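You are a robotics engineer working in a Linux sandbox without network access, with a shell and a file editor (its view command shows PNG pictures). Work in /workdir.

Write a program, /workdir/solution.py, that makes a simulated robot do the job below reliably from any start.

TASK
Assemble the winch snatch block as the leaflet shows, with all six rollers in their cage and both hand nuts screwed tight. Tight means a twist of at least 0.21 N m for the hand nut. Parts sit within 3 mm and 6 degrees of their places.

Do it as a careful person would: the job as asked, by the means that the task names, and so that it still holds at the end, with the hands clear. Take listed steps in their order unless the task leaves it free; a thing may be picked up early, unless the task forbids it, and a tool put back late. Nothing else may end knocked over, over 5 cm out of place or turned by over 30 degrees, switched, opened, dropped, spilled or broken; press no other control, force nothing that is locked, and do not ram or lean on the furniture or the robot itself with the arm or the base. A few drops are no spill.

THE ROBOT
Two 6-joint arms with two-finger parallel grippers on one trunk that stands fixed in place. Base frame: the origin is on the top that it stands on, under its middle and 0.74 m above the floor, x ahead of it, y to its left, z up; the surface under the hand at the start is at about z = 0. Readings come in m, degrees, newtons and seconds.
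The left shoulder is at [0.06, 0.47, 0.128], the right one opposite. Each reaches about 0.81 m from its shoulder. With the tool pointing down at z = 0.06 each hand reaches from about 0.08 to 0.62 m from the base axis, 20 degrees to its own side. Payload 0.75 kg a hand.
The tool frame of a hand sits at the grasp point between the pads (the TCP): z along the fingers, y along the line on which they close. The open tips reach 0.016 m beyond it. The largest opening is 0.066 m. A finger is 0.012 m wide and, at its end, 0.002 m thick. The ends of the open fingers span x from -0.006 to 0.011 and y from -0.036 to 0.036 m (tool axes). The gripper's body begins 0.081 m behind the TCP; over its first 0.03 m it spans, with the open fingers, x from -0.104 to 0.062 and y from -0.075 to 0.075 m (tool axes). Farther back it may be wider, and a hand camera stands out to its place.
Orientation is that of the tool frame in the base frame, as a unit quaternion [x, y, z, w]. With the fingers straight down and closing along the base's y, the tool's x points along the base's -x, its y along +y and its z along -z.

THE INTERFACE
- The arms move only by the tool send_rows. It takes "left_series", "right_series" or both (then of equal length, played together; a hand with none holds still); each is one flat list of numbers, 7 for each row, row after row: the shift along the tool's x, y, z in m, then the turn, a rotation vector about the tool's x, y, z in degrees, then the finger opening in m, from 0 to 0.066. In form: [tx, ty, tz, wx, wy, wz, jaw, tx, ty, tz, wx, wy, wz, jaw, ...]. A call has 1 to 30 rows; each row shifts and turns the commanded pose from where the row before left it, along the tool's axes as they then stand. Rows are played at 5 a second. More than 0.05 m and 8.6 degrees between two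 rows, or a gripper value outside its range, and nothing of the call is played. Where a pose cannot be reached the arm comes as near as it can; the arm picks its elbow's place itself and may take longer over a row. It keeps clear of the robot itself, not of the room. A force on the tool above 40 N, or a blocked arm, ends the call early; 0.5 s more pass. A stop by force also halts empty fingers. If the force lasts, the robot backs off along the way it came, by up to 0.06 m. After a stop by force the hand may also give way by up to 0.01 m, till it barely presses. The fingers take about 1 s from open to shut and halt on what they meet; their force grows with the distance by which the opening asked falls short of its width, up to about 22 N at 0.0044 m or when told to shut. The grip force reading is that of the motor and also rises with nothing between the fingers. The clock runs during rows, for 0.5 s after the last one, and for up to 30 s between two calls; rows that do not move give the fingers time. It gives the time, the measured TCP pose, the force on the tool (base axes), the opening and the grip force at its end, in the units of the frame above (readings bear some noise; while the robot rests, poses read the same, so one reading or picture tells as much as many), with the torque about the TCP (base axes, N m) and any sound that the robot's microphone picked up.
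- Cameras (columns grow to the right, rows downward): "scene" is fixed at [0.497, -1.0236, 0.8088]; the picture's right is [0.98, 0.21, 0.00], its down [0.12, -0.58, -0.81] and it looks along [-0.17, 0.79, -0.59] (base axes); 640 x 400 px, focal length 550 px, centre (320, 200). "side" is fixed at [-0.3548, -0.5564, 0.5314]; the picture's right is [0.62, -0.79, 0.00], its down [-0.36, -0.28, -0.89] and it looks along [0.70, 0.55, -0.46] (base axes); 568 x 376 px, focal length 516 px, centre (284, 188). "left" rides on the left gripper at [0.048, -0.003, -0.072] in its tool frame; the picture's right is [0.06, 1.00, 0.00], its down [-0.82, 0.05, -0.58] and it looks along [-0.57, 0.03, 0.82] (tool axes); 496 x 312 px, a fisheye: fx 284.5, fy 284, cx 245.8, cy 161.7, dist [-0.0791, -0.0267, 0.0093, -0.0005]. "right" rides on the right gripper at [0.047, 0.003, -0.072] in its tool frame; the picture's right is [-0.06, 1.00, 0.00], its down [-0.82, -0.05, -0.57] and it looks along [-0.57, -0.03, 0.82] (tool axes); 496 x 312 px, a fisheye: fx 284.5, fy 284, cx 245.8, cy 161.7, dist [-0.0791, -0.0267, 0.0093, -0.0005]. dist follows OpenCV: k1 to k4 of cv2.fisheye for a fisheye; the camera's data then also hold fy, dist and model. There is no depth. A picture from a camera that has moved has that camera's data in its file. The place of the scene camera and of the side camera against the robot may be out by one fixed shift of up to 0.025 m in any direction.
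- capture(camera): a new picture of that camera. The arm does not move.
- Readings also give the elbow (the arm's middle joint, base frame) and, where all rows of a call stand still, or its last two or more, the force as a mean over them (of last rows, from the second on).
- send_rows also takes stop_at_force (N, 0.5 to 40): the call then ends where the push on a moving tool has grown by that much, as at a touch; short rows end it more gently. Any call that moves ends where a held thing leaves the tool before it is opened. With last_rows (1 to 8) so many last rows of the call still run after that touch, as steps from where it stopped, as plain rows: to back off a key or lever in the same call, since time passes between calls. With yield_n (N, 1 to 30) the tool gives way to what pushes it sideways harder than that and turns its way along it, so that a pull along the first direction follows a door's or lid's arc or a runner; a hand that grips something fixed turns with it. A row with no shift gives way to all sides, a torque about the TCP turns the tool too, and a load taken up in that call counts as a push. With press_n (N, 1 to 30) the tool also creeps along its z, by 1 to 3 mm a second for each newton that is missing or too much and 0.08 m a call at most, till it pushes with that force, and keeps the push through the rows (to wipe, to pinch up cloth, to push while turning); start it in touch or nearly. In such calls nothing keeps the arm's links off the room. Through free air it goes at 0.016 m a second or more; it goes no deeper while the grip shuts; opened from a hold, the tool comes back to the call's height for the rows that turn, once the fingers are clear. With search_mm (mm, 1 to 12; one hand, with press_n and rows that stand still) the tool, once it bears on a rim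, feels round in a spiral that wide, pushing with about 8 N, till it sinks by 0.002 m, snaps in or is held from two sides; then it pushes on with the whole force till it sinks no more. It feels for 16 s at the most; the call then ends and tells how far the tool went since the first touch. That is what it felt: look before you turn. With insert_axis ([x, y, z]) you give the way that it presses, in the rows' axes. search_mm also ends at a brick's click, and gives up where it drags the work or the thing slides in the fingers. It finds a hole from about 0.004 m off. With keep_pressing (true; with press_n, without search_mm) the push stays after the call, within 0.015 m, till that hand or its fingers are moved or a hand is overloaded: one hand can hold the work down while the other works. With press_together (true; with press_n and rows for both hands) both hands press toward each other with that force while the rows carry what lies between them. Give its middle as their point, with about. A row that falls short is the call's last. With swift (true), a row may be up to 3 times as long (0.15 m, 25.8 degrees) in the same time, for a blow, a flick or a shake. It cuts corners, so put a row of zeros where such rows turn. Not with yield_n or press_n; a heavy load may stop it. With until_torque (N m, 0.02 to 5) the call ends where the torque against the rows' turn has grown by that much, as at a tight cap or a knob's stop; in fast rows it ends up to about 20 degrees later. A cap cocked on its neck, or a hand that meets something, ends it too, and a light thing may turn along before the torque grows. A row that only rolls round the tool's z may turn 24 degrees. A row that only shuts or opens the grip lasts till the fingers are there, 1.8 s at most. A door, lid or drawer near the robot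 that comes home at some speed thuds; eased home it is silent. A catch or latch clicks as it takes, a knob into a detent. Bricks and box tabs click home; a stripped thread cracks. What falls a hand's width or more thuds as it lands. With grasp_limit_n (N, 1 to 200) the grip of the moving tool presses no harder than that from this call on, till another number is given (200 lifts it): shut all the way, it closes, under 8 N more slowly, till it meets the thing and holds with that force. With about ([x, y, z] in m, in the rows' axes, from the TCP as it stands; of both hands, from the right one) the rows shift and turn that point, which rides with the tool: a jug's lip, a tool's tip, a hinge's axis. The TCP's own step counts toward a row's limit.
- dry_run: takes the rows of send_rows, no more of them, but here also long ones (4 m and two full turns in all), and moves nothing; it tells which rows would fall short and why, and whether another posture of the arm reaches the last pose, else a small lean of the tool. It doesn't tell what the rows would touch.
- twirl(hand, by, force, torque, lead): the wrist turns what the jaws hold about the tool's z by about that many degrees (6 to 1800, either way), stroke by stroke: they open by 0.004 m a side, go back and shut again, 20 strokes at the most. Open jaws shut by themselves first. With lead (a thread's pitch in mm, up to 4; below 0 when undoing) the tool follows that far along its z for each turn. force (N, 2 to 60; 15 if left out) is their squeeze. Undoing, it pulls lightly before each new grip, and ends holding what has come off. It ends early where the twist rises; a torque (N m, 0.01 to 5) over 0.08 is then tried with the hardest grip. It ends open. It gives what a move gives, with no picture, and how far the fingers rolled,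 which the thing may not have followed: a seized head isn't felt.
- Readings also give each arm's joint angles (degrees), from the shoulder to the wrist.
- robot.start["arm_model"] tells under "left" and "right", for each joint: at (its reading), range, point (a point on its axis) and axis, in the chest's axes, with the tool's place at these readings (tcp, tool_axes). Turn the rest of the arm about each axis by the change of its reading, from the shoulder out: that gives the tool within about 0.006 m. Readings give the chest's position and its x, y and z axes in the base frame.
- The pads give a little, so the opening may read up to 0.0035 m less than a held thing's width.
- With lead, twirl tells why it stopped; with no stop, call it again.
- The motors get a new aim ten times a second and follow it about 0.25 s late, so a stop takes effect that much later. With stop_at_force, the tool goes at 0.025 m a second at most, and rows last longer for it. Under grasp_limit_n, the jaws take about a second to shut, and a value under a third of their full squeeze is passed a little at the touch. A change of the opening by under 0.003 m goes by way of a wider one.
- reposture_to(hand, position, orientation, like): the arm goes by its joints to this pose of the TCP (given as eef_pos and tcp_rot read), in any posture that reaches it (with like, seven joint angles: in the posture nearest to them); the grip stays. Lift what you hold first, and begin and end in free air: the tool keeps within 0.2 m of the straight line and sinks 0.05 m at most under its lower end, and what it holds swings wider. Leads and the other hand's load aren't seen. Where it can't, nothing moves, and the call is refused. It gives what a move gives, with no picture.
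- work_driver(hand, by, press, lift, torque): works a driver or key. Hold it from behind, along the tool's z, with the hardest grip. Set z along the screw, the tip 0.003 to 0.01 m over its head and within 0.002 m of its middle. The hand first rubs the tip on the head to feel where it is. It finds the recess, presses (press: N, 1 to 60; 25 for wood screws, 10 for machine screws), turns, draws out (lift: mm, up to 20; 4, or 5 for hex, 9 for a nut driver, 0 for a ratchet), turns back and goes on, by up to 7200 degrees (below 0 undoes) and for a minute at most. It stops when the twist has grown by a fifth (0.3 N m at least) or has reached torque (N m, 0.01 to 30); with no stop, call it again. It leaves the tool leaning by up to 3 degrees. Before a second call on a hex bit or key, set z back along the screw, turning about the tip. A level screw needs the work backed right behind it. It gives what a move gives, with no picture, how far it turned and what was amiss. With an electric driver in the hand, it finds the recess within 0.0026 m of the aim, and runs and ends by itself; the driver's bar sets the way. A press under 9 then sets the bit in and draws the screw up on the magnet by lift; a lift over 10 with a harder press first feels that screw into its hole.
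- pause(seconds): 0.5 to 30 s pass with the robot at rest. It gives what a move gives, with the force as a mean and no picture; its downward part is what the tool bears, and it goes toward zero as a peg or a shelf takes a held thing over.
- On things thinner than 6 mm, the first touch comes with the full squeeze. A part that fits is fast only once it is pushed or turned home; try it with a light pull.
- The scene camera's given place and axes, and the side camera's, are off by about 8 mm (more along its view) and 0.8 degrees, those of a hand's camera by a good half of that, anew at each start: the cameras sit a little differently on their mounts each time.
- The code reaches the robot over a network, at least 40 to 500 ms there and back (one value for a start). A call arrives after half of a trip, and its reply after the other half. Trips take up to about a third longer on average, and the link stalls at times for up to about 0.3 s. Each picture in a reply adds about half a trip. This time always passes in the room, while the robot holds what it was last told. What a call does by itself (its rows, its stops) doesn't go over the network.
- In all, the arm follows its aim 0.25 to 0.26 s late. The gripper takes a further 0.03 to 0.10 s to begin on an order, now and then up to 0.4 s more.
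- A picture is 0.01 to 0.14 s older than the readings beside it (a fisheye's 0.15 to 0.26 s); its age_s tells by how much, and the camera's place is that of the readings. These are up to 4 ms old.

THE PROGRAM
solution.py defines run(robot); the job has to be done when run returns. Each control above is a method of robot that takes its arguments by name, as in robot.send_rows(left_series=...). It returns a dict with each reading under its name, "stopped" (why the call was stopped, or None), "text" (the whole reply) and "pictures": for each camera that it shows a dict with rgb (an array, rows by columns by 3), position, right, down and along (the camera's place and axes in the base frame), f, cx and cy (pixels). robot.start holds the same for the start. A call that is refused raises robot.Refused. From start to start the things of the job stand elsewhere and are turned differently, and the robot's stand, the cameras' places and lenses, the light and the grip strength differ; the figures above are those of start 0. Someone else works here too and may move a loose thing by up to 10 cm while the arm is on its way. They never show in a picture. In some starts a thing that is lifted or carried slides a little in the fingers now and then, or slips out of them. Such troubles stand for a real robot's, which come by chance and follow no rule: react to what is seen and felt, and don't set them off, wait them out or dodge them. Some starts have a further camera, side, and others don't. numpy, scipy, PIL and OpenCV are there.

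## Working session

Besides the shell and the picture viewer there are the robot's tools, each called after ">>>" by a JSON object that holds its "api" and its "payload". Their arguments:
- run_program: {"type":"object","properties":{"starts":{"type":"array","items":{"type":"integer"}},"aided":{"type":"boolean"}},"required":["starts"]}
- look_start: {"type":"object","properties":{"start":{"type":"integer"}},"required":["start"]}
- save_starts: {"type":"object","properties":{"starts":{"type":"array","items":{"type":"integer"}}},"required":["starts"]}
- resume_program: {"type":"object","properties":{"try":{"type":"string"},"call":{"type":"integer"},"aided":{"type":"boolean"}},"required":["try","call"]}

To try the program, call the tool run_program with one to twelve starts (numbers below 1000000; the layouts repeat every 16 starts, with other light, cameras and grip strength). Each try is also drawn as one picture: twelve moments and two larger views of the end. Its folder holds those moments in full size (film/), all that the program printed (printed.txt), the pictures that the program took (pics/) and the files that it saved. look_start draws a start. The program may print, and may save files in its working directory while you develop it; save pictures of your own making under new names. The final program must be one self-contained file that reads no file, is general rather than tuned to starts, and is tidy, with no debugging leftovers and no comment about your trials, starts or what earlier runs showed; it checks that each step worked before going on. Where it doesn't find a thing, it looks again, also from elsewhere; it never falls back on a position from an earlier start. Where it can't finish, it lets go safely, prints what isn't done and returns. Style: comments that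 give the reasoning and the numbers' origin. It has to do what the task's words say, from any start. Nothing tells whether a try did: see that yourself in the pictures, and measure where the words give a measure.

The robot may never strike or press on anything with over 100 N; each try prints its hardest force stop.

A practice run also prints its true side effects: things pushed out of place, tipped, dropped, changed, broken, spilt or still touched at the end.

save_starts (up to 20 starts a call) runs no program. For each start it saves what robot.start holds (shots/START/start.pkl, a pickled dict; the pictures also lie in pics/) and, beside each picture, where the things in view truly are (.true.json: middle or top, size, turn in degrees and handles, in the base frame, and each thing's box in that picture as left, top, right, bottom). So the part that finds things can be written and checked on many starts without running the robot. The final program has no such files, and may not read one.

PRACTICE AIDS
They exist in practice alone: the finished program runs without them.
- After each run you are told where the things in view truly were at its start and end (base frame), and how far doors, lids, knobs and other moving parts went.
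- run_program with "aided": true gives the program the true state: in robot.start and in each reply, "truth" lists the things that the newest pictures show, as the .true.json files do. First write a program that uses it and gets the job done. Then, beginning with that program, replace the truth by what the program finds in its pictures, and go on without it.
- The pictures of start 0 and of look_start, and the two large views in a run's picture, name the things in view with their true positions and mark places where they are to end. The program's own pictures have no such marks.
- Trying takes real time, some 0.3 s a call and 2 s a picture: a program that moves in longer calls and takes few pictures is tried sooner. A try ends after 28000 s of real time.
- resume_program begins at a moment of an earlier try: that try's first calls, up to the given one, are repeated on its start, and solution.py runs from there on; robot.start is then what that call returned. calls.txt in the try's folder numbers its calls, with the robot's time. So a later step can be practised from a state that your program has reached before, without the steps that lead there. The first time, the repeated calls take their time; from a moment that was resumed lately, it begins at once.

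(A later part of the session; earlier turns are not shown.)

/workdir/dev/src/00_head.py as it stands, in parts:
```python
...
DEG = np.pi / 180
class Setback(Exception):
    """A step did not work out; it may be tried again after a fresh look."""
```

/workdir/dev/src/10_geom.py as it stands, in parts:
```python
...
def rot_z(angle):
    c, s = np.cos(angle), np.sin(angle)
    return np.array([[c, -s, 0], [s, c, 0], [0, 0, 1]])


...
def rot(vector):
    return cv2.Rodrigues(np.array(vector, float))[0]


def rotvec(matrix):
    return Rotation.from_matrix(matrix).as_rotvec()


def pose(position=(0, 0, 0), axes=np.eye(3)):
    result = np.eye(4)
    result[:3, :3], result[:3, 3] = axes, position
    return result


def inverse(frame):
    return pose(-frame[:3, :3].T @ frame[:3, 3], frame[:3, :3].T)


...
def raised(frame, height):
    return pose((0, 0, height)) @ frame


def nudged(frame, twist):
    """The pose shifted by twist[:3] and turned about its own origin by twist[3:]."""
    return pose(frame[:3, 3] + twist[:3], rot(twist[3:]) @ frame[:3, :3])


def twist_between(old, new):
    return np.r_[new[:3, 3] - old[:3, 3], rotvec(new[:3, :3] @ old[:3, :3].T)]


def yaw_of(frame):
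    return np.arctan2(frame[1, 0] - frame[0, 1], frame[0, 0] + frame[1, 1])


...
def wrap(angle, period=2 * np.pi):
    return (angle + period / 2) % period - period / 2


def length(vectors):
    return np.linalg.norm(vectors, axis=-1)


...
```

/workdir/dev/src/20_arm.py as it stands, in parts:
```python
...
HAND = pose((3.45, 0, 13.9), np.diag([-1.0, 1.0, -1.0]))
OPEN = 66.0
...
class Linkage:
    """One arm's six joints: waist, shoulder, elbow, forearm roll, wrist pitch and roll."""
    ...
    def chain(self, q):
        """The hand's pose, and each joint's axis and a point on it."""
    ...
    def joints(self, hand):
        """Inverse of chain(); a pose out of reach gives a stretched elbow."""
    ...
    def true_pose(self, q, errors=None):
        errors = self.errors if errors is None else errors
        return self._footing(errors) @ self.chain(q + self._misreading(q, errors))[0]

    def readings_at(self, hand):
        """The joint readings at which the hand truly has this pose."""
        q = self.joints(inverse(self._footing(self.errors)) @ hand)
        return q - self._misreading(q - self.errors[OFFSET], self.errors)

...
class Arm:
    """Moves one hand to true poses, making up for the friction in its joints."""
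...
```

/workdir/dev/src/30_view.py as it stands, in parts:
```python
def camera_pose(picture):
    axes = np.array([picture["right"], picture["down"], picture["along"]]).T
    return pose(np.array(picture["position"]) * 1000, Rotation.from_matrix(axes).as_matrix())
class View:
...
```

View /workdir/v/a.png

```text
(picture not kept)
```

```bash
cd /workdir; ls dev dev/src runs; cat dev/build.sh; cat dev/src/00_head.py dev/src/10_geom.py
```

```text
dev:
ba0.pkl
ba0.py
base0.py
build.sh
fing0.py
h_survey.py
kin0.py
lib.py
showlog.py
src
vis0.py

dev/src:
00_head.py
10_geom.py
20_arm.py
30_view.py

runs:
002_start0
003_start0
003_start3
004_start10
004_start14
004_start2
005_start0
006_start1
006_start10
#!/bin/bash
# usage: build.sh [harness.py]  -> /workdir/solution.py ; dev/lib.py is the same without harness
cd /workdir/dev
python3 - "$@" <<'P'
import glob,sys
src='\n\n\n'.join(open(f).read().strip('\n') for f in sorted(glob.glob('src/*.py')))+'\n'
open('lib.py','w').write(src)
for h in sys.argv[1:]: src+='\n\n'+open(h).read()
compile(src,'solution.py','exec')
open('../solution.py','w').write(src)
P
"""Assembles the winch snatch block in the order of its leaflet.

Lengths are in mm and angles in radians; metres and degrees appear only at the robot's
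interface. A pose is a 4 x 4 matrix in the base frame. The "hand" frame has its origin
between the fingertips, z up along the fingers, y along their closing line and x towards
the side that the hand's camera looks at, so an upright hand is a plain turn about z.
"""
import itertools

import cv2
import numpy as np
from scipy.spatial.transform import Rotation

DEG = np.pi / 180


class Setback(Exception):
    """A step did not work out; it may be tried again after a fresh look."""
# ------------------------------------------------------------------------------ poses

def rot_z(angle):
    c, s = np.cos(angle), np.sin(angle)
    return np.array([[c, -s, 0], [s, c, 0], [0, 0, 1]])


def rot_y(angle):
    c, s = np.cos(angle), np.sin(angle)
    return np.array([[c, 0, s], [0, 1, 0], [-s, 0, c]])


def rot(vector):
    return cv2.Rodrigues(np.array(vector, float))[0]


def rotvec(matrix):
    return Rotation.from_matrix(matrix).as_rotvec()


def pose(position=(0, 0, 0), axes=np.eye(3)):
    result = np.eye(4)
    result[:3, :3], result[:3, 3] = axes, position
    return result


def inverse(frame):
    return pose(-frame[:3, :3].T @ frame[:3, 3], frame[:3, :3].T)


def apply(frame, points):
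    return np.asarray(points) @ frame[:3, :3].T + frame[:3, 3]


def raised(frame, height):
    return pose((0, 0, height)) @ frame


def nudged(frame, twist):
    """The pose shifted by twist[:3] and turned about its own origin by twist[3:]."""
    return pose(frame[:3, 3] + twist[:3], rot(twist[3:]) @ frame[:3, :3])


def twist_between(old, new):
    return np.r_[new[:3, 3] - old[:3, 3], rotvec(new[:3, :3] @ old[:3, :3].T)]


def yaw_of(frame):
    return np.arctan2(frame[1, 0] - frame[0, 1], frame[0, 0] + frame[1, 1])


def tilt_of(frame):
    return np.arccos(np.clip(frame[2, 2], -1, 1))


def wrap(angle, period=2 * np.pi):
    return (angle + period / 2) % period - period / 2


def length(vectors):
    return np.linalg.norm(vectors, axis=-1)


def apart(one, other):
    """Level distance between two poses."""
    return length(one[:2, 3] - other[:2, 3])
```

```bash
cd /workdir; cat dev/src/20_arm.py dev/src/30_view.py dev/h_survey.py
```

```text
# ------------------------------------------------------------------------------- arms

# The hand frame in the tool frame; the fingertips' middle was triangulated from pictures.
HAND = pose((3.45, 0, 13.9), np.diag([-1.0, 1.0, -1.0]))
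OPEN = 66.0

# What parts an arm's readings from the truth, with the spread that each term may have.
# These terms account for the camera's true pose to about 0.3 mm and 0.1 degrees.
OFFSET, FLEX, SHIFT, LEAN, MOUNT = (slice(0, 6), slice(6, 10), slice(10, 13),
                                    slice(13, 15), slice(15, 21))
ERROR_SPREAD = np.r_[np.array([1.2, 0.5, 0.5, 3.5, 3.5, 1.5]) * DEG,  # joint zeros
                     np.array([0.1, 0.15, 0.3, 0.3]) * DEG,           # bending per N m
                     4, 4, 3, 0.3 * DEG, 0.3 * DEG,                   # the arm's foot
                     4, 4, 4, np.full(3, 0.35 * DEG)]                 # camera on its mount

# How far each joint trails its command while it slides (measured by sweeping to and fro).
FRICTION_LAG = np.array([0.14, 1.0, 0.45, 0.1, 0.2, 0.1]) * DEG


class Linkage:
    """One arm's six joints: waist, shoulder, elbow, forearm roll, wrist pitch and roll."""

    def __init__(self, start, side):
        model = start["arm_model"][side]
        points = np.array(model["point"]) * 1000
        self.shoulder = points[1] + np.array(start["chest position"]) * 1000
        upper = points[3] - points[1]
        self.links = length([upper, points[5] - points[3],
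                             np.array(model["tcp"]) * 1000 - points[5]])
        # The upper arm is cranked: the elbow lies ahead of where the shoulder's angle points.
        ahead = np.cross(model["axis"][1], (0, 0, 1))
        self.crank = np.arctan2(upper @ ahead, upper[2]) - model["at"][1] * DEG
        self.limits = np.delete(model["range"], 2, axis=0) * DEG
        self.errors = np.zeros(len(ERROR_SPREAD))
        self.mid_bench = self.joints(pose((300, self.shoulder[1] / 3, 60)))

    def chain(self, q):
        """The hand's pose, and each joint's axis and a point on it."""
        waist = rot_z(q[0])
        elbow = self.shoulder + self.links[0] * waist @ rot_y(q[1] + self.crank)[:, 2]
        forearm = waist @ rot_y(q[1] + q[2]) @ rot_z(q[3])
        wrist = elbow + self.links[1] * forearm[:, 2]
        tool = forearm @ rot_y(q[4]) @ rot_z(q[5])
        axes = [waist[:, 2], waist[:, 1], waist[:, 1], forearm[:, 2], forearm[:, 1], tool[:, 2]]
        points = [self.shoulder, self.shoulder, elbow, wrist, wrist, wrist]
        return (pose(wrist + self.links[2] * tool[:, 2], tool) @ HAND,
                np.array(axes), np.array(points))

    def jacobian(self, q):
        hand, axes, points = self.chain(q)
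        return np.vstack([np.cross(axes, hand[:3, 3] - points).T, axes.T])

    def joints(self, hand):
        """Inverse of chain(); a pose out of reach gives a stretched elbow."""
        tool = hand @ inverse(HAND)
        wrist = tool[:3, 3] - self.links[2] * tool[:3, 2] - self.shoulder
        a, b = self.links[:2]
        bend = np.arccos(np.clip((wrist @ wrist - a * a - b * b) / (2 * a * b), -1, 1))
        waist = np.arctan2(wrist[1], wrist[0])
        upper = (np.arctan2(length(wrist[:2]), wrist[2])
                 - np.arctan2(b * np.sin(bend), a + b * np.cos(bend)))
        rest = (rot_z(waist) @ rot_y(upper + bend)).T @ tool[:3, :3]
        return np.array([waist, upper - self.crank, bend + self.crank,
                         np.arctan2(rest[1, 2], rest[0, 2]), tilt_of(rest),
                         np.arctan2(rest[2, 1], -rest[2, 0])])

    def _misreading(self, q, errors):
        """True minus read joint angles: a false zero, and bending under the arm's weight."""
        hand, axes, points = self.chain(q)
        middles = [(points[1] + points[2]) / 2, (points[2] + points[3]) / 2,
                   apply(hand, (0, 0, 125))]
        # About 8 N a link; only the proportions matter, as the give is calibrated.
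        levers = np.array([sum(m - points[j] for m in middles[min(j, 3) - 1:])
                           for j in range(1, 5)])
        torques = 0.008 * (axes[1:5, 1] * levers[:, 0] - axes[1:5, 0] * levers[:, 1])
        return errors[OFFSET] + np.r_[0, errors[FLEX] * torques, 0]

    def _footing(self, errors):
        """Misplacement of the whole arm, such that SHIFT is the hand's error at mid-bench."""
        q = self.mid_bench
        bent = self.chain(q + self._misreading(q, errors))[0][:3, 3]
        lean = rot(np.r_[errors[LEAN], 0])
        return pose(self.chain(q)[0][:3, 3] + errors[SHIFT] - lean @ bent, lean)

    def true_pose(self, q, errors=None):
        errors = self.errors if errors is None else errors
        return self._footing(errors) @ self.chain(q + self._misreading(q, errors))[0]

    def readings_at(self, hand):
        """The joint readings at which the hand truly has this pose."""
        q = self.joints(inverse(self._footing(self.errors)) @ hand)
        return q - self._misreading(q - self.errors[OFFSET], self.errors)

    def reaches(self, hand, least_bend=20 * DEG):
        """A nearly straight elbow counts as out of reach: friction rules the arm there."""
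        q = self.readings_at(hand)
        spare = np.minimum(q - self.limits[:, 0], self.limits[:, 1] - q)
        return q[2] - self.crank > least_bend and q[4] > 12 * DEG and spare.min() > 5 * DEG


class Arm:
    """Moves one hand to true poses, making up for the friction in its joints."""

    def __init__(self, robot, side):
        self.robot, self.side = robot, side
        self.linkage = Linkage(robot.start, side)
        self._take(robot.start)
        read = self.linkage.chain(self.q)[0]
        self.mount = inverse(read) @ camera_pose(robot.start["pictures"][side])
        self.aim = self.q.copy()   # the commanded joint angles
        self.sag = np.zeros(6)     # command minus reading, were there no friction
        self.jaw = self.opening    # the commanded opening

    def _take(self, reply):
        self.reply = reply
        tool = pose(np.array(reply[self.side + "_eef_pos"]) * 1000,
                    Rotation.from_quat(reply[self.side + "_tcp_rot"]).as_matrix())
        self.q = self.linkage.joints(tool @ HAND)
        self.opening = reply[self.side + "_opening"] * 1000

    @property
    def hand(self):
        return self.linkage.true_pose(self.q)

    def bearing(self, position):
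        offset = np.asarray(position)[:2] - self.linkage.shoulder[:2]
        return np.arctan2(offset[1], offset[0])

    def look(self):
        return View(self, self.robot.capture(camera=self.side)["pictures"][self.side])

    def _rows(self, aims):
        """Rows that lead the command through these joint angles, within the row limits."""
        rows = []
        tools = [self.linkage.chain(q)[0] @ inverse(HAND) for q in [self.aim, *aims]]
        for old, new in zip(tools, tools[1:]):
            twist = twist_between(old, new)
            count = 1 + int(max(length(twist[:3]) / 49, length(twist[3:]) / (8.5 * DEG)))
            for i in range(count):
                axes = nudged(old, twist * i / count)[:3, :3]
                rows.append([*(twist[:3] @ axes / count / 1000),
                             *(twist[3:] @ axes / count / DEG), self.jaw / 1000])
        return rows

    def _series(self, rows):
        return {self.side + "_series": [float(value) for row in rows for value in row]}

    def _send(self, aims, **options):
        rows = self._rows(aims)
        for first in range(0, len(rows), 30):
            self._take(self.robot.send_rows(**self._series(rows[first:first + 30]), **options))
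            if self.reply["stopped"] or "out of reach" in self.reply["text"]:
                self.aim = self.q + self.sag   # the command stays about where the arm got to
                raise Setback(f"the {self.side} arm stopped: "
                              f"{self.reply['stopped'] or 'pose out of reach'}")
        self.aim = aims[-1]

    def follow(self, path, rest=0, free=True):
        """Runs through these poses, one a row, and waits for so many more rows.

        Each joint is commanded ahead by its friction lag. In free air a joint that slid
        tells its sag anew; in contact the shortfall is a push and is not learnt.
        """
        before = q = self.q
        lead = np.clip(self.aim - q - self.sag, -FRICTION_LAG, FRICTION_LAG)
        aims, run = [], np.zeros(6)
        for hand in path:
            goal = self.linkage.readings_at(hand)
            if len(path) == 1:
                goal = q + self._spare_shoulder(goal - q, lead)
            step, q = goal - q, goal
            run = np.where(run * step > 0, run + step, step)
            lead = np.where(abs(run) > 0.02 * DEG + 0.05 * FRICTION_LAG,
                            np.sign(run) * FRICTION_LAG, lead)
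            aims.append(q + self.sag + lead)
        self._send(aims + aims[-1:] * rest)
        if free:
            slid = ((self.q - (q - run)) * np.sign(run) > 0.08 * DEG) & (run * lead > 0)
            excess = self.aim - self.q - self.sag
            self.sag += excess - np.where(slid, lead, np.clip(excess, -FRICTION_LAG, FRICTION_LAG))

    def _spare_shoulder(self, step, lead):
        """Leaves a small reversal of the stickiest joint to elbow and wrist instead."""
        if step[1] * lead[1] > 0 or abs(step[1]) > 0.4 * DEG:
            return step
        shifts = self.linkage.jacobian(self.q)[:3]
        others = step.copy()
        others[1] = 0
        others[[2, 4]] += np.linalg.lstsq(shifts[:, [2, 4]], shifts[:, 1] * step[1], rcond=None)[0]
        return others

    def line(self, start, end, pace):
        """Poses on a straight way; the hand turns the way round that its wrist allows."""
        rolls = [wrap(yaw_of(h) - self.bearing(h[:3, 3])) for h in (start, end)]
        leans = [rotvec(rot_z(-yaw_of(h)) @ h[:3, :3]) for h in (start, end)]
        shift = end[:3, 3] - start[:3, 3]
        turn = rolls[1] + self.bearing(end[:3, 3]) - rolls[0] - self.bearing(start[:3, 3])
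        count = 1 + int(max(length(shift) / pace,
                            np.hypot(turn, length(leans[1] - leans[0])) / (7.5 * DEG)))
        return [pose(start[:3, 3] + t * shift,
                     rot_z(yaw_of(start) + t * turn) @ rot(leans[0] + t * (leans[1] - leans[0])))
                for t in np.arange(1, count + 1) / count]

    def move(self, *stations, pace=35, rest=0):
        """Goes straight from station to station, at so many mm a row."""
        starts = [self.hand, *stations]
        self.follow([hand for start, end in zip(starts, stations)
                     for hand in self.line(start, end, pace)], rest)

    def settle(self, goal, within=0.3, height=0.8):
        """Corrects until the hand reads that near to the goal, sideways and in height."""
        for _ in range(8):
            miss = goal[:3, 3] - self.hand[:3, 3]
            if length(miss[:2]) < within and abs(miss[2]) < height:
                return
            self.follow([goal])

    def fingers(self, opening):
        self.jaw = float(np.clip(opening, 0, OPEN))
        self._send([self.aim] * 3)
def camera_pose(picture):
    axes = np.array([picture["right"], picture["down"], picture["along"]]).T
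    return pose(np.array(picture["position"]) * 1000, Rotation.from_matrix(axes).as_matrix())
class View:
    def __init__(self,arm,picture): self.picture=picture
import pickle
SURVEY=[(4,330,0,20),(12,430,30,15),(28,440,-10,10),(44,440,-45,15),(60,430,20,20),(76,370,-20,25),(72,270,-70,25),(52,330,-120,25),(38,270,-50,30),(42,380,60,25),(26,430,120,25),(14,300,80,25)]
def run(robot):
    np.set_printoptions(precision=2,suppress=True,linewidth=200)
    arms=[Arm(robot,s) for s in ('left','right')]; log=[]; out=open('ctl.txt','w')
    for a in arms: a.move(pose((330,a.linkage.shoulder[1],230)))
    for a in arms:
        sg=-np.sign(a.linkage.shoulder[1])
        for az,r,roll,tilt in SURVEY:
            axes=rot_z(sg*(az+roll)*DEG)@rot_y(tilt*DEG)
            cam=a.linkage.shoulder*[1,1,0]+rot_z(sg*az*DEG)@[r,0,255]
            h=pose(cam-axes@a.mount[:3,3],axes)
            if not a.linkage.reaches(h): print('no',az,r); continue
            try: a.move(h,rest=2)
            except Setback as e: print(az,r,[l for l in a.reply['text'].split('\n') if 'reach' in l])
            print(az,r,a.hand[:3,3]-h[:3,3],a.sag/DEG,file=out)
            log.append((a.side,a.reply,a.look().picture))
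        rng=np.random.default_rng(0)
        for k in range(3):
            h=pose((rng.uniform(200,330),-sg*rng.uniform(0,200),130),rot_z(sg*1+rng.uniform(-1.5,1.5)))
            a.move(raised(h,20),h); f=lambda t:print(t,rot_z(a.q[0]).T@(a.hand[:3,3]-h[:3,3]),twist_between(h,a.hand)[3:]/DEG,(a.aim-a.q-a.sag)/FRICTION_LAG,file=out); f('move')
            for i in range(4): a.follow([h]); f(' corr')
            for i in range(4): h=raised(h,-5); a.follow([h]); f(' down')
        a.move(pose((330,a.linkage.shoulder[1],230)))
    pickle.dump((robot.start,log),open('survey.pkl','wb')); out.close()
```

View /workdir/start0/pics/000_scene.png

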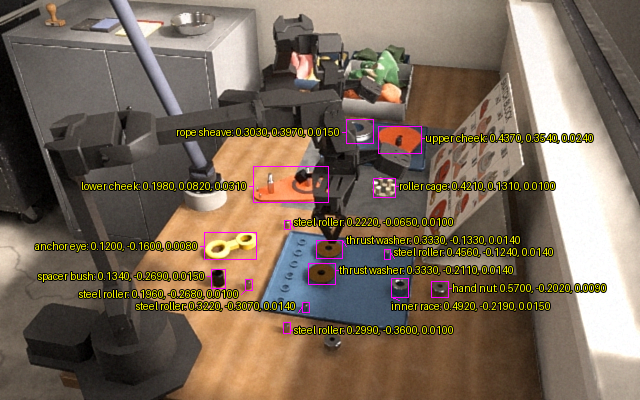

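```bash
cd /workdir; sed -n 1,45p runs/006_start1/ctl.txt; ls runs/005_start0 runs/006_start1; cat dev/vis0.py | head -60; cat mont.py
```

```text
4 330 [-2.4   1.83 -2.93] [-0.82  0.22 -0.91  0.84  0.4  -0.87]
12 430 [ 1.66 -5.86  0.16] [-0.2  -0.75  0.72  0.86 -0.46  0.09]
28 440 [ 0.41  2.99 -1.08] [-0.44 -0.4  -0.07  0.61  0.04 -0.44]
44 440 [-1.32  0.35 -0.47] [-0.13 -0.44 -0.08  0.08 -0.25 -0.14]
60 430 [-0.19 -2.99  1.88] [ 0.15 -0.85  1.05 -0.12 -0.64  0.41]
76 370 [ 1.83  2.82 -1.14] [-0.08 -0.46  0.24 -0.46 -0.27  0.03]
72 270 [ 0.08 -1.94  2.84] [-0.01 -0.28  0.66 -0.25 -0.33 -0.04]
52 330 [-2.66  1.25 -1.35] [-0.23  0.28 -0.35  0.38  0.12 -0.47]
38 270 [1.41 0.95 0.17] [-0.52  0.1  -0.13  0.35 -0.04 -0.48]
42 380 [-2.18 -3.91 -1.8 ] [ 0.17 -0.27  0.01  0.21  0.01  0.04]
26 430 [0.77 1.72 0.34] [-0.14 -0.24  0.06  0.36 -0.03 -0.03]
14 300 [-0.5   0.    1.36] [-0.34  0.33 -0.11  0.73  0.28 -0.46]
move [-1.64 -0.27 -4.12] [ 1.3  -0.47 -0.22] [ 1.  1.  1. -1. -1.  1.]
 corr [-0.7  -1.88 -5.69] [ 0.49  0.32 -0.01] [ 1.   -1.    0.18 -1.   -1.    1.  ]
 corr [ 1.42 -0.52 -0.1 ] [-0.11 -0.04 -0.01] [ 1. -1. -1.  1.  1.  1.]
 corr [-0.9   1.39  0.61] [ 0.04 -0.11  0.14] [ 1. -1.  1.  1.  1.  1.]
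 corr [-1.16 -1.07  0.11] [ 0.04 -0.11 -0.22] [-1.   -0.95  1.   -1.   -1.    0.73]
 down [0.58 0.64 2.19] [-0.64 -0.26  0.25] [ 1.   -0.88  1.   -1.   -1.   -1.  ]
 down [-1.24  0.5   2.38] [-0.4   0.08 -0.01] [-1.  1.  1.  1. -1.  1.]
 down [-0.67 -0.31 -0.61] [-0.32 -0.13 -0.01] [-1.  1.  1.  1. -1. -1.]
 down [-0.7  -0.27 -2.2 ] [ 0.28  0.23 -0.12] [-1.    1.    0.79  1.   -1.   -1.  ]
move [1.02 1.   2.27] [-0.16 -0.6  -0.21] [-0.09  1.    1.   -1.   -1.   -0.46]
 corr [ 0.84  0.84 -1.21] [ 0.24 -0.09 -0.1 ] [ 1.  1.  1. -1. -1.  1.]
 corr [ 0.04 -0.09  0.51] [0.43 0.28 0.13] [ 0.79  1.   -1.   -1.    1.   -1.  ]
 corr [ 0.31 -0.04 -0.18] [ 0.64  0.42 -0.21] [-1.    0.74  1.    1.   -1.    1.  ]
 corr [ 0.51 -0.6   0.31] [-0.13  0.1   0.36] [-0.94 -1.    1.    1.   -1.   -1.  ]
 down [ 1.9  -0.23  1.99] [-0.64 -0.42 -0.1 ] [-0.17 -0.97  1.    1.   -1.    1.  ]
 down [ 0.36 -0.14 -1.69] [ 0.31  0.27 -0.1 ] [ 1.  1.  1. -1. -1.  1.]
 down [-0.9  -0.92 -0.7 ] [ 0.34  0.04 -0.1 ] [-1.  1.  1.  1. -1. -1.]
 down [-1.07 -0.72 -0.7 ] [ 0.11  0.01 -0.1 ] [ 1.  1.  1. -1. -1.  1.]
move [-1.44  0.23  0.78] [-0.46  0.09  0.1 ] [-0.55  1.    1.    1.   -1.   -0.98]
 corr [ 0.46 -0.13 -1.19] [0.1  0.21 0.25] [-1.  1. -1.  1.  1. -1.]
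 corr [0.92 0.4  0.73] [ 0.5   0.27 -0.  ] [-1.    0.74 -1.    1.    1.    1.  ]
 corr [-0.8  -0.34 -1.19] [ 0.1   0.21 -0.26] [-1. -1.  1. -1. -1. -1.]
 corr [1.43 0.24 1.57] [-0.4  -0.32 -0.26] [-1.   -1.   -1.    1.    0.27 -1.  ]
 down [-0.36 -0.15 -0.83] [-0.5  -0.27 -0.  ] [-1.   -0.98  1.   -1.   -1.   -1.  ]
 down [ 0.75 -0.1  -1.01] [-0.05 -0.1  -0.  ] [-0.67  1.   -1.    1.   -1.   -1.  ]
 down [-0.41 -0.08  0.51] [ 0.26  0.01 -0.  ] [ 1.  1.  1. -1. -1.  1.]
 down [-0.13 -0.08  1.01] [ 0.1   0.21 -0.  ] [ 1.  1.  1. -1. -1.  1.]
4 330 [ 3.07  2.89 -2.13] [ 0.27 -0.48  0.13 -0.57 -0.17  0.45]
12 430 [-0.29 -0.75  0.22] [ 0.3  -0.27 -0.17 -0.46  0.02  0.32]
28 440 [-0.91  1.13 -1.5 ] [ 0.14 -0.27 -0.47 -0.48  0.22  0.06]
44 440 [-0.1   0.53 -0.1 ] [-0.12 -0.46 -0.13 -0.05 -0.04 -0.22]
60 430 [2.09 0.81 0.93] [-0.02 -0.9   0.79  0.18 -0.07 -0.16]
76 370 [-0.85 -3.27 -1.54] [-0.09 -0.63 -0.06  0.38 -0.   -0.15]
runs/005_start0:
calls.txt
film
film.png
log.pkl
pics
printed.txt
solution.py

runs/006_start1:
calls.txt
ctl.txt
film
film.png
pics
printed.txt
solution.py
survey.pkl
import sys; sys.path.insert(0,'/workdir/dev'); sys.path.insert(0,'/workdir')
from base0 import *
import cv2, json, glob
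from mont import mont
K=np.array([-0.0791,-0.0267,0.0093,-0.0005])
def projc(v):
    r=np.hypot(v[...,0],v[...,1])+1e-12; t=np.arctan2(r,v[...,2]); t=np.minimum(t,1.3); t2=t*t
    td=t*(1+t2*(K[0]+t2*(K[1]+t2*(K[2]+t2*K[3]))))/r
    return np.stack([245.8+284.5*td*v[...,0],161.7+284.*td*v[...,1]],-1)
def campose(pic):
    R=np.array([pic['right'],pic['down'],pic['along']]).T; u,_,vt=np.linalg.svd(R); return np.array(pic['position']),u@vt
def proj(C,R,P): return projc((P-C)@R)
def arc(r,z,c=(0,0),a0=0,a1=2*np.pi,n=48):
    a=a0+(np.arange(n)+.5)/n*(a1-a0)
    return np.c_[c[0]+r*np.cos(a),c[1]+r*np.sin(a),np.full(n,z),-np.sin(a),np.cos(a),np.zeros(n)]
def seg(a,b,n=20):
    a,b=np.array(a,float),np.array(b,float); t=(np.arange(n)+.5)[:,None]/n
    return np.c_[a+t*(b-a),np.tile((b-a)/np.linalg.norm(b-a),(n,1))]
def pear(R,r,d,z):
    a=np.arccos((R-r)/d); c,s=np.cos(a),np.sin(a)
    return [arc(R,z,a0=a,a1=2*np.pi-a,n=70),arc(r,z,(d,0),-a,a,20),seg([R*c,R*s,z],[d+r*c,r*s,z],26),seg([R*c,-R*s,z],[d+r*c,-r*s,z],26)]
def truth(s):
    seen={}
    for f in glob.glob(f'/workdir/shots/{s%16}/pics/*.true.json'):
        for t in json.load(open(f))['things']: seen[(t['name'],tuple(t['centre']))]=t
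    return [seen[k] for k in sorted(seen)]
import cv2, numpy as np, sys
def mont(files, cols, out, scale=1.0):
    ims=[cv2.imread(f) if isinstance(f,str) else f for f in files]
    ims=[i for i in ims if i is not None]
    h=max(i.shape[0] for i in ims); w=max(i.shape[1] for i in ims)
    rows=(len(ims)+cols-1)//cols
    M=np.zeros((rows*h,cols*w,3),np.uint8)
    for k,i in enumerate(ims):
        M[k//cols*h:k//cols*h+i.shape[0],k%cols*w:k%cols*w+i.shape[1]]=i
    if scale!=1: M=cv2.resize(M,None,fx=scale,fy=scale,interpolation=cv2.INTER_CUBIC if scale>1 else cv2.INTER_AREA)
    cv2.imwrite(out,M)
if __name__=='__main__':
    mont(sys.argv[4:],int(sys.argv[2]),sys.argv[1],float(sys.argv[3]))
```

```bash
cd /workdir; cp dev/src/20_arm.py dev/arm_jointff.py; python3 - <<'E'
s=open('dev/src/20_arm.py').read()
i=s.index('# How far each joint trails'); j=s.index('class Linkage')
s=s[:i].rstrip('\n')+'\n\n\n'+s[j:]
i=s.index('class Arm:')
s=s[:i]+'''class Arm:
    """Moves one hand to true poses, making up for the friction in its joints."""

    def __init__(self, robot, side):
        self.robot, self.side = robot, side
        self.linkage = Linkage(robot.start, side)
        self._take(robot.start)
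        self.mount = inverse(self.read) @ camera_pose(robot.start["pictures"][side])
        self.aim = self.read        # the commanded pose, in the terms of the readings
        self.lead = np.zeros(3)     # how far the command has to lie beyond the goal
        self.jaw = self.opening     # the commanded opening

    def _take(self, reply):
        self.reply = reply
        self.read = pose(np.array(reply[self.side + "_eef_pos"]) * 1000,
                         Rotation.from_quat(reply[self.side + "_tcp_rot"]).as_matrix()) @ HAND
        self.q = self.linkage.joints(self.read)
        self.opening = reply[self.side + "_opening"] * 1000

    @property
    def hand(self):
        return self.linkage.true_pose(self.q)

    def bearing(self, position):
        offset = np.asarray(position)[:2] - self.linkage.shoulder[:2]
        return np.arctan2(offset[1], offset[0])

    def look(self):
        return View(self, self.robot.capture(camera=self.side)["pictures"][self.side])

    def _rows(self, aims):
        """Rows that lead the command through these poses, within the row limits."""
        rows = []
        tools = [aim @ inverse(HAND) for aim in [self.aim, *aims]]
        for old, new in zip(tools, tools[1:]):
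            twist = twist_between(old, new)
            count = 1 + int(max(length(twist[:3]) / 49, length(twist[3:]) / (8.5 * DEG)))
            for i in range(count):
                axes = nudged(old, twist * i / count)[:3, :3]
                rows.append([*(twist[:3] @ axes / count / 1000),
                             *(twist[3:] @ axes / count / DEG), self.jaw / 1000])
        return rows

    def _series(self, rows):
        return {self.side + "_series": [float(value) for row in rows for value in row]}

    def _send(self, aims, **options):
        rows = self._rows(aims)
        for first in range(0, len(rows), 30):
            self._take(self.robot.send_rows(**self._series(rows[first:first + 30]), **options))
            if self.reply["stopped"] or "out of reach" in self.reply["text"]:
                self.aim = self.read   # the command stays about where the arm got to
                raise Setback(f"the {self.side} arm stopped: "
                              f"{self.reply['stopped'] or 'pose out of reach'}")
        self.aim = aims[-1]

    def _aim_for(self, hand):
        return pose(self.lead) @ self.linkage.chain(self.linkage.readings_at(hand))[0]

    def follow(self, path, rest=0):
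        aims = [self._aim_for(hand) for hand in path]
        self._send(aims + aims[-1:] * rest)

    def line(self, start, end, pace):
        """Poses on a straight way; the hand turns the way round that its wrist allows."""
        rolls = [wrap(yaw_of(h) - self.bearing(h[:3, 3])) for h in (start, end)]
        leans = [rotvec(rot_z(-yaw_of(h)) @ h[:3, :3]) for h in (start, end)]
        shift = end[:3, 3] - start[:3, 3]
        turn = rolls[1] + self.bearing(end[:3, 3]) - rolls[0] - self.bearing(start[:3, 3])
        count = 1 + int(max(length(shift) / pace,
                            np.hypot(turn, length(leans[1] - leans[0])) / (7.5 * DEG)))
        return [pose(start[:3, 3] + t * shift,
                     rot_z(yaw_of(start) + t * turn) @ rot(leans[0] + t * (leans[1] - leans[0])))
                for t in np.arange(1, count + 1) / count]

    def move(self, *stations, pace=35, rest=0):
        """Goes straight from station to station, at so many mm a row."""
        starts = [self.hand, *stations]
        self.follow([hand for start, end in zip(starts, stations)
                     for hand in self.line(start, end, pace)], rest)

    def fingers(self, opening):
        self.jaw = float(np.clip(opening, 0, OPEN))
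        self._send([self.aim] * 3)
'''
open('dev/src/20_arm.py','w').write(s)
E
cat > dev/h_ctl.py <<'E'
import pickle
def run(robot):
    arms=[Arm(robot,s) for s in ('left','right')]; log=[]
    arms[1].move(pose((330,-470,230)))
    a=arms[0]; rng=np.random.default_rng(int(abs(a.read[0,3])*100))
    for k in range(24):
        mode=k%4
        r=rng.uniform(300,560); az=-rng.uniform(35,60)*DEG
        h=pose(a.linkage.shoulder*[1,1,0]+rot_z(az)@[r,0,110],rot_z(az+rng.uniform(-.6,.6)))
        rec=[]
        def note(g): rec.append((g,a.aim.copy(),a.read.copy()))
        a.lead[:]=0
        def correct(g,gain=1): a.lead+=gain*(g[:3,3]-a.hand[:3,3])
        try:
            if mode==0:
                a.move(raised(h,40),h); note(h)
                for i in range(8):
                    m=h[:3,3]-a.hand[:3,3]; m[2]=min(m[2],0); a.lead+=m; a.follow([h]); note(h)
            if mode==1:
                g=raised(h,16); a.move(raised(h,50),g); note(g)
                for i in range(8):
                    correct(g); g=raised(g,-2); a.follow([g]); note(g)
            if mode==2:
                t=rot_z(az)[:,1]
                g=pose(3*t)@raised(h,16); a.move(pose(10*t)@raised(h,50),g); note(g)
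                for i in range(8):
                    correct(g); g=pose(t*(1 if i==0 else 0))@raised(h,14-2*i); a.follow([g]); note(g)
            if mode==3:
                t=rot_z(az)[:,1]
                g=raised(h,16); a.move(raised(h,50),g); note(g)
                for i in range(8):
                    if i: correct(g)
                    g=raised(g,-2); a.follow([pose(t*x)@g for x in (3,-2.5,2,-1.6,1.2,-.8,0)]); note(g)
        except Setback as e: print(e)
        log.append((mode,az,r,rec))
    pickle.dump((robot.start['arm_model'],log),open('ctl.pkl','wb'))
E
dev/build.sh h_ctl.py
```

```text
(no output)
```

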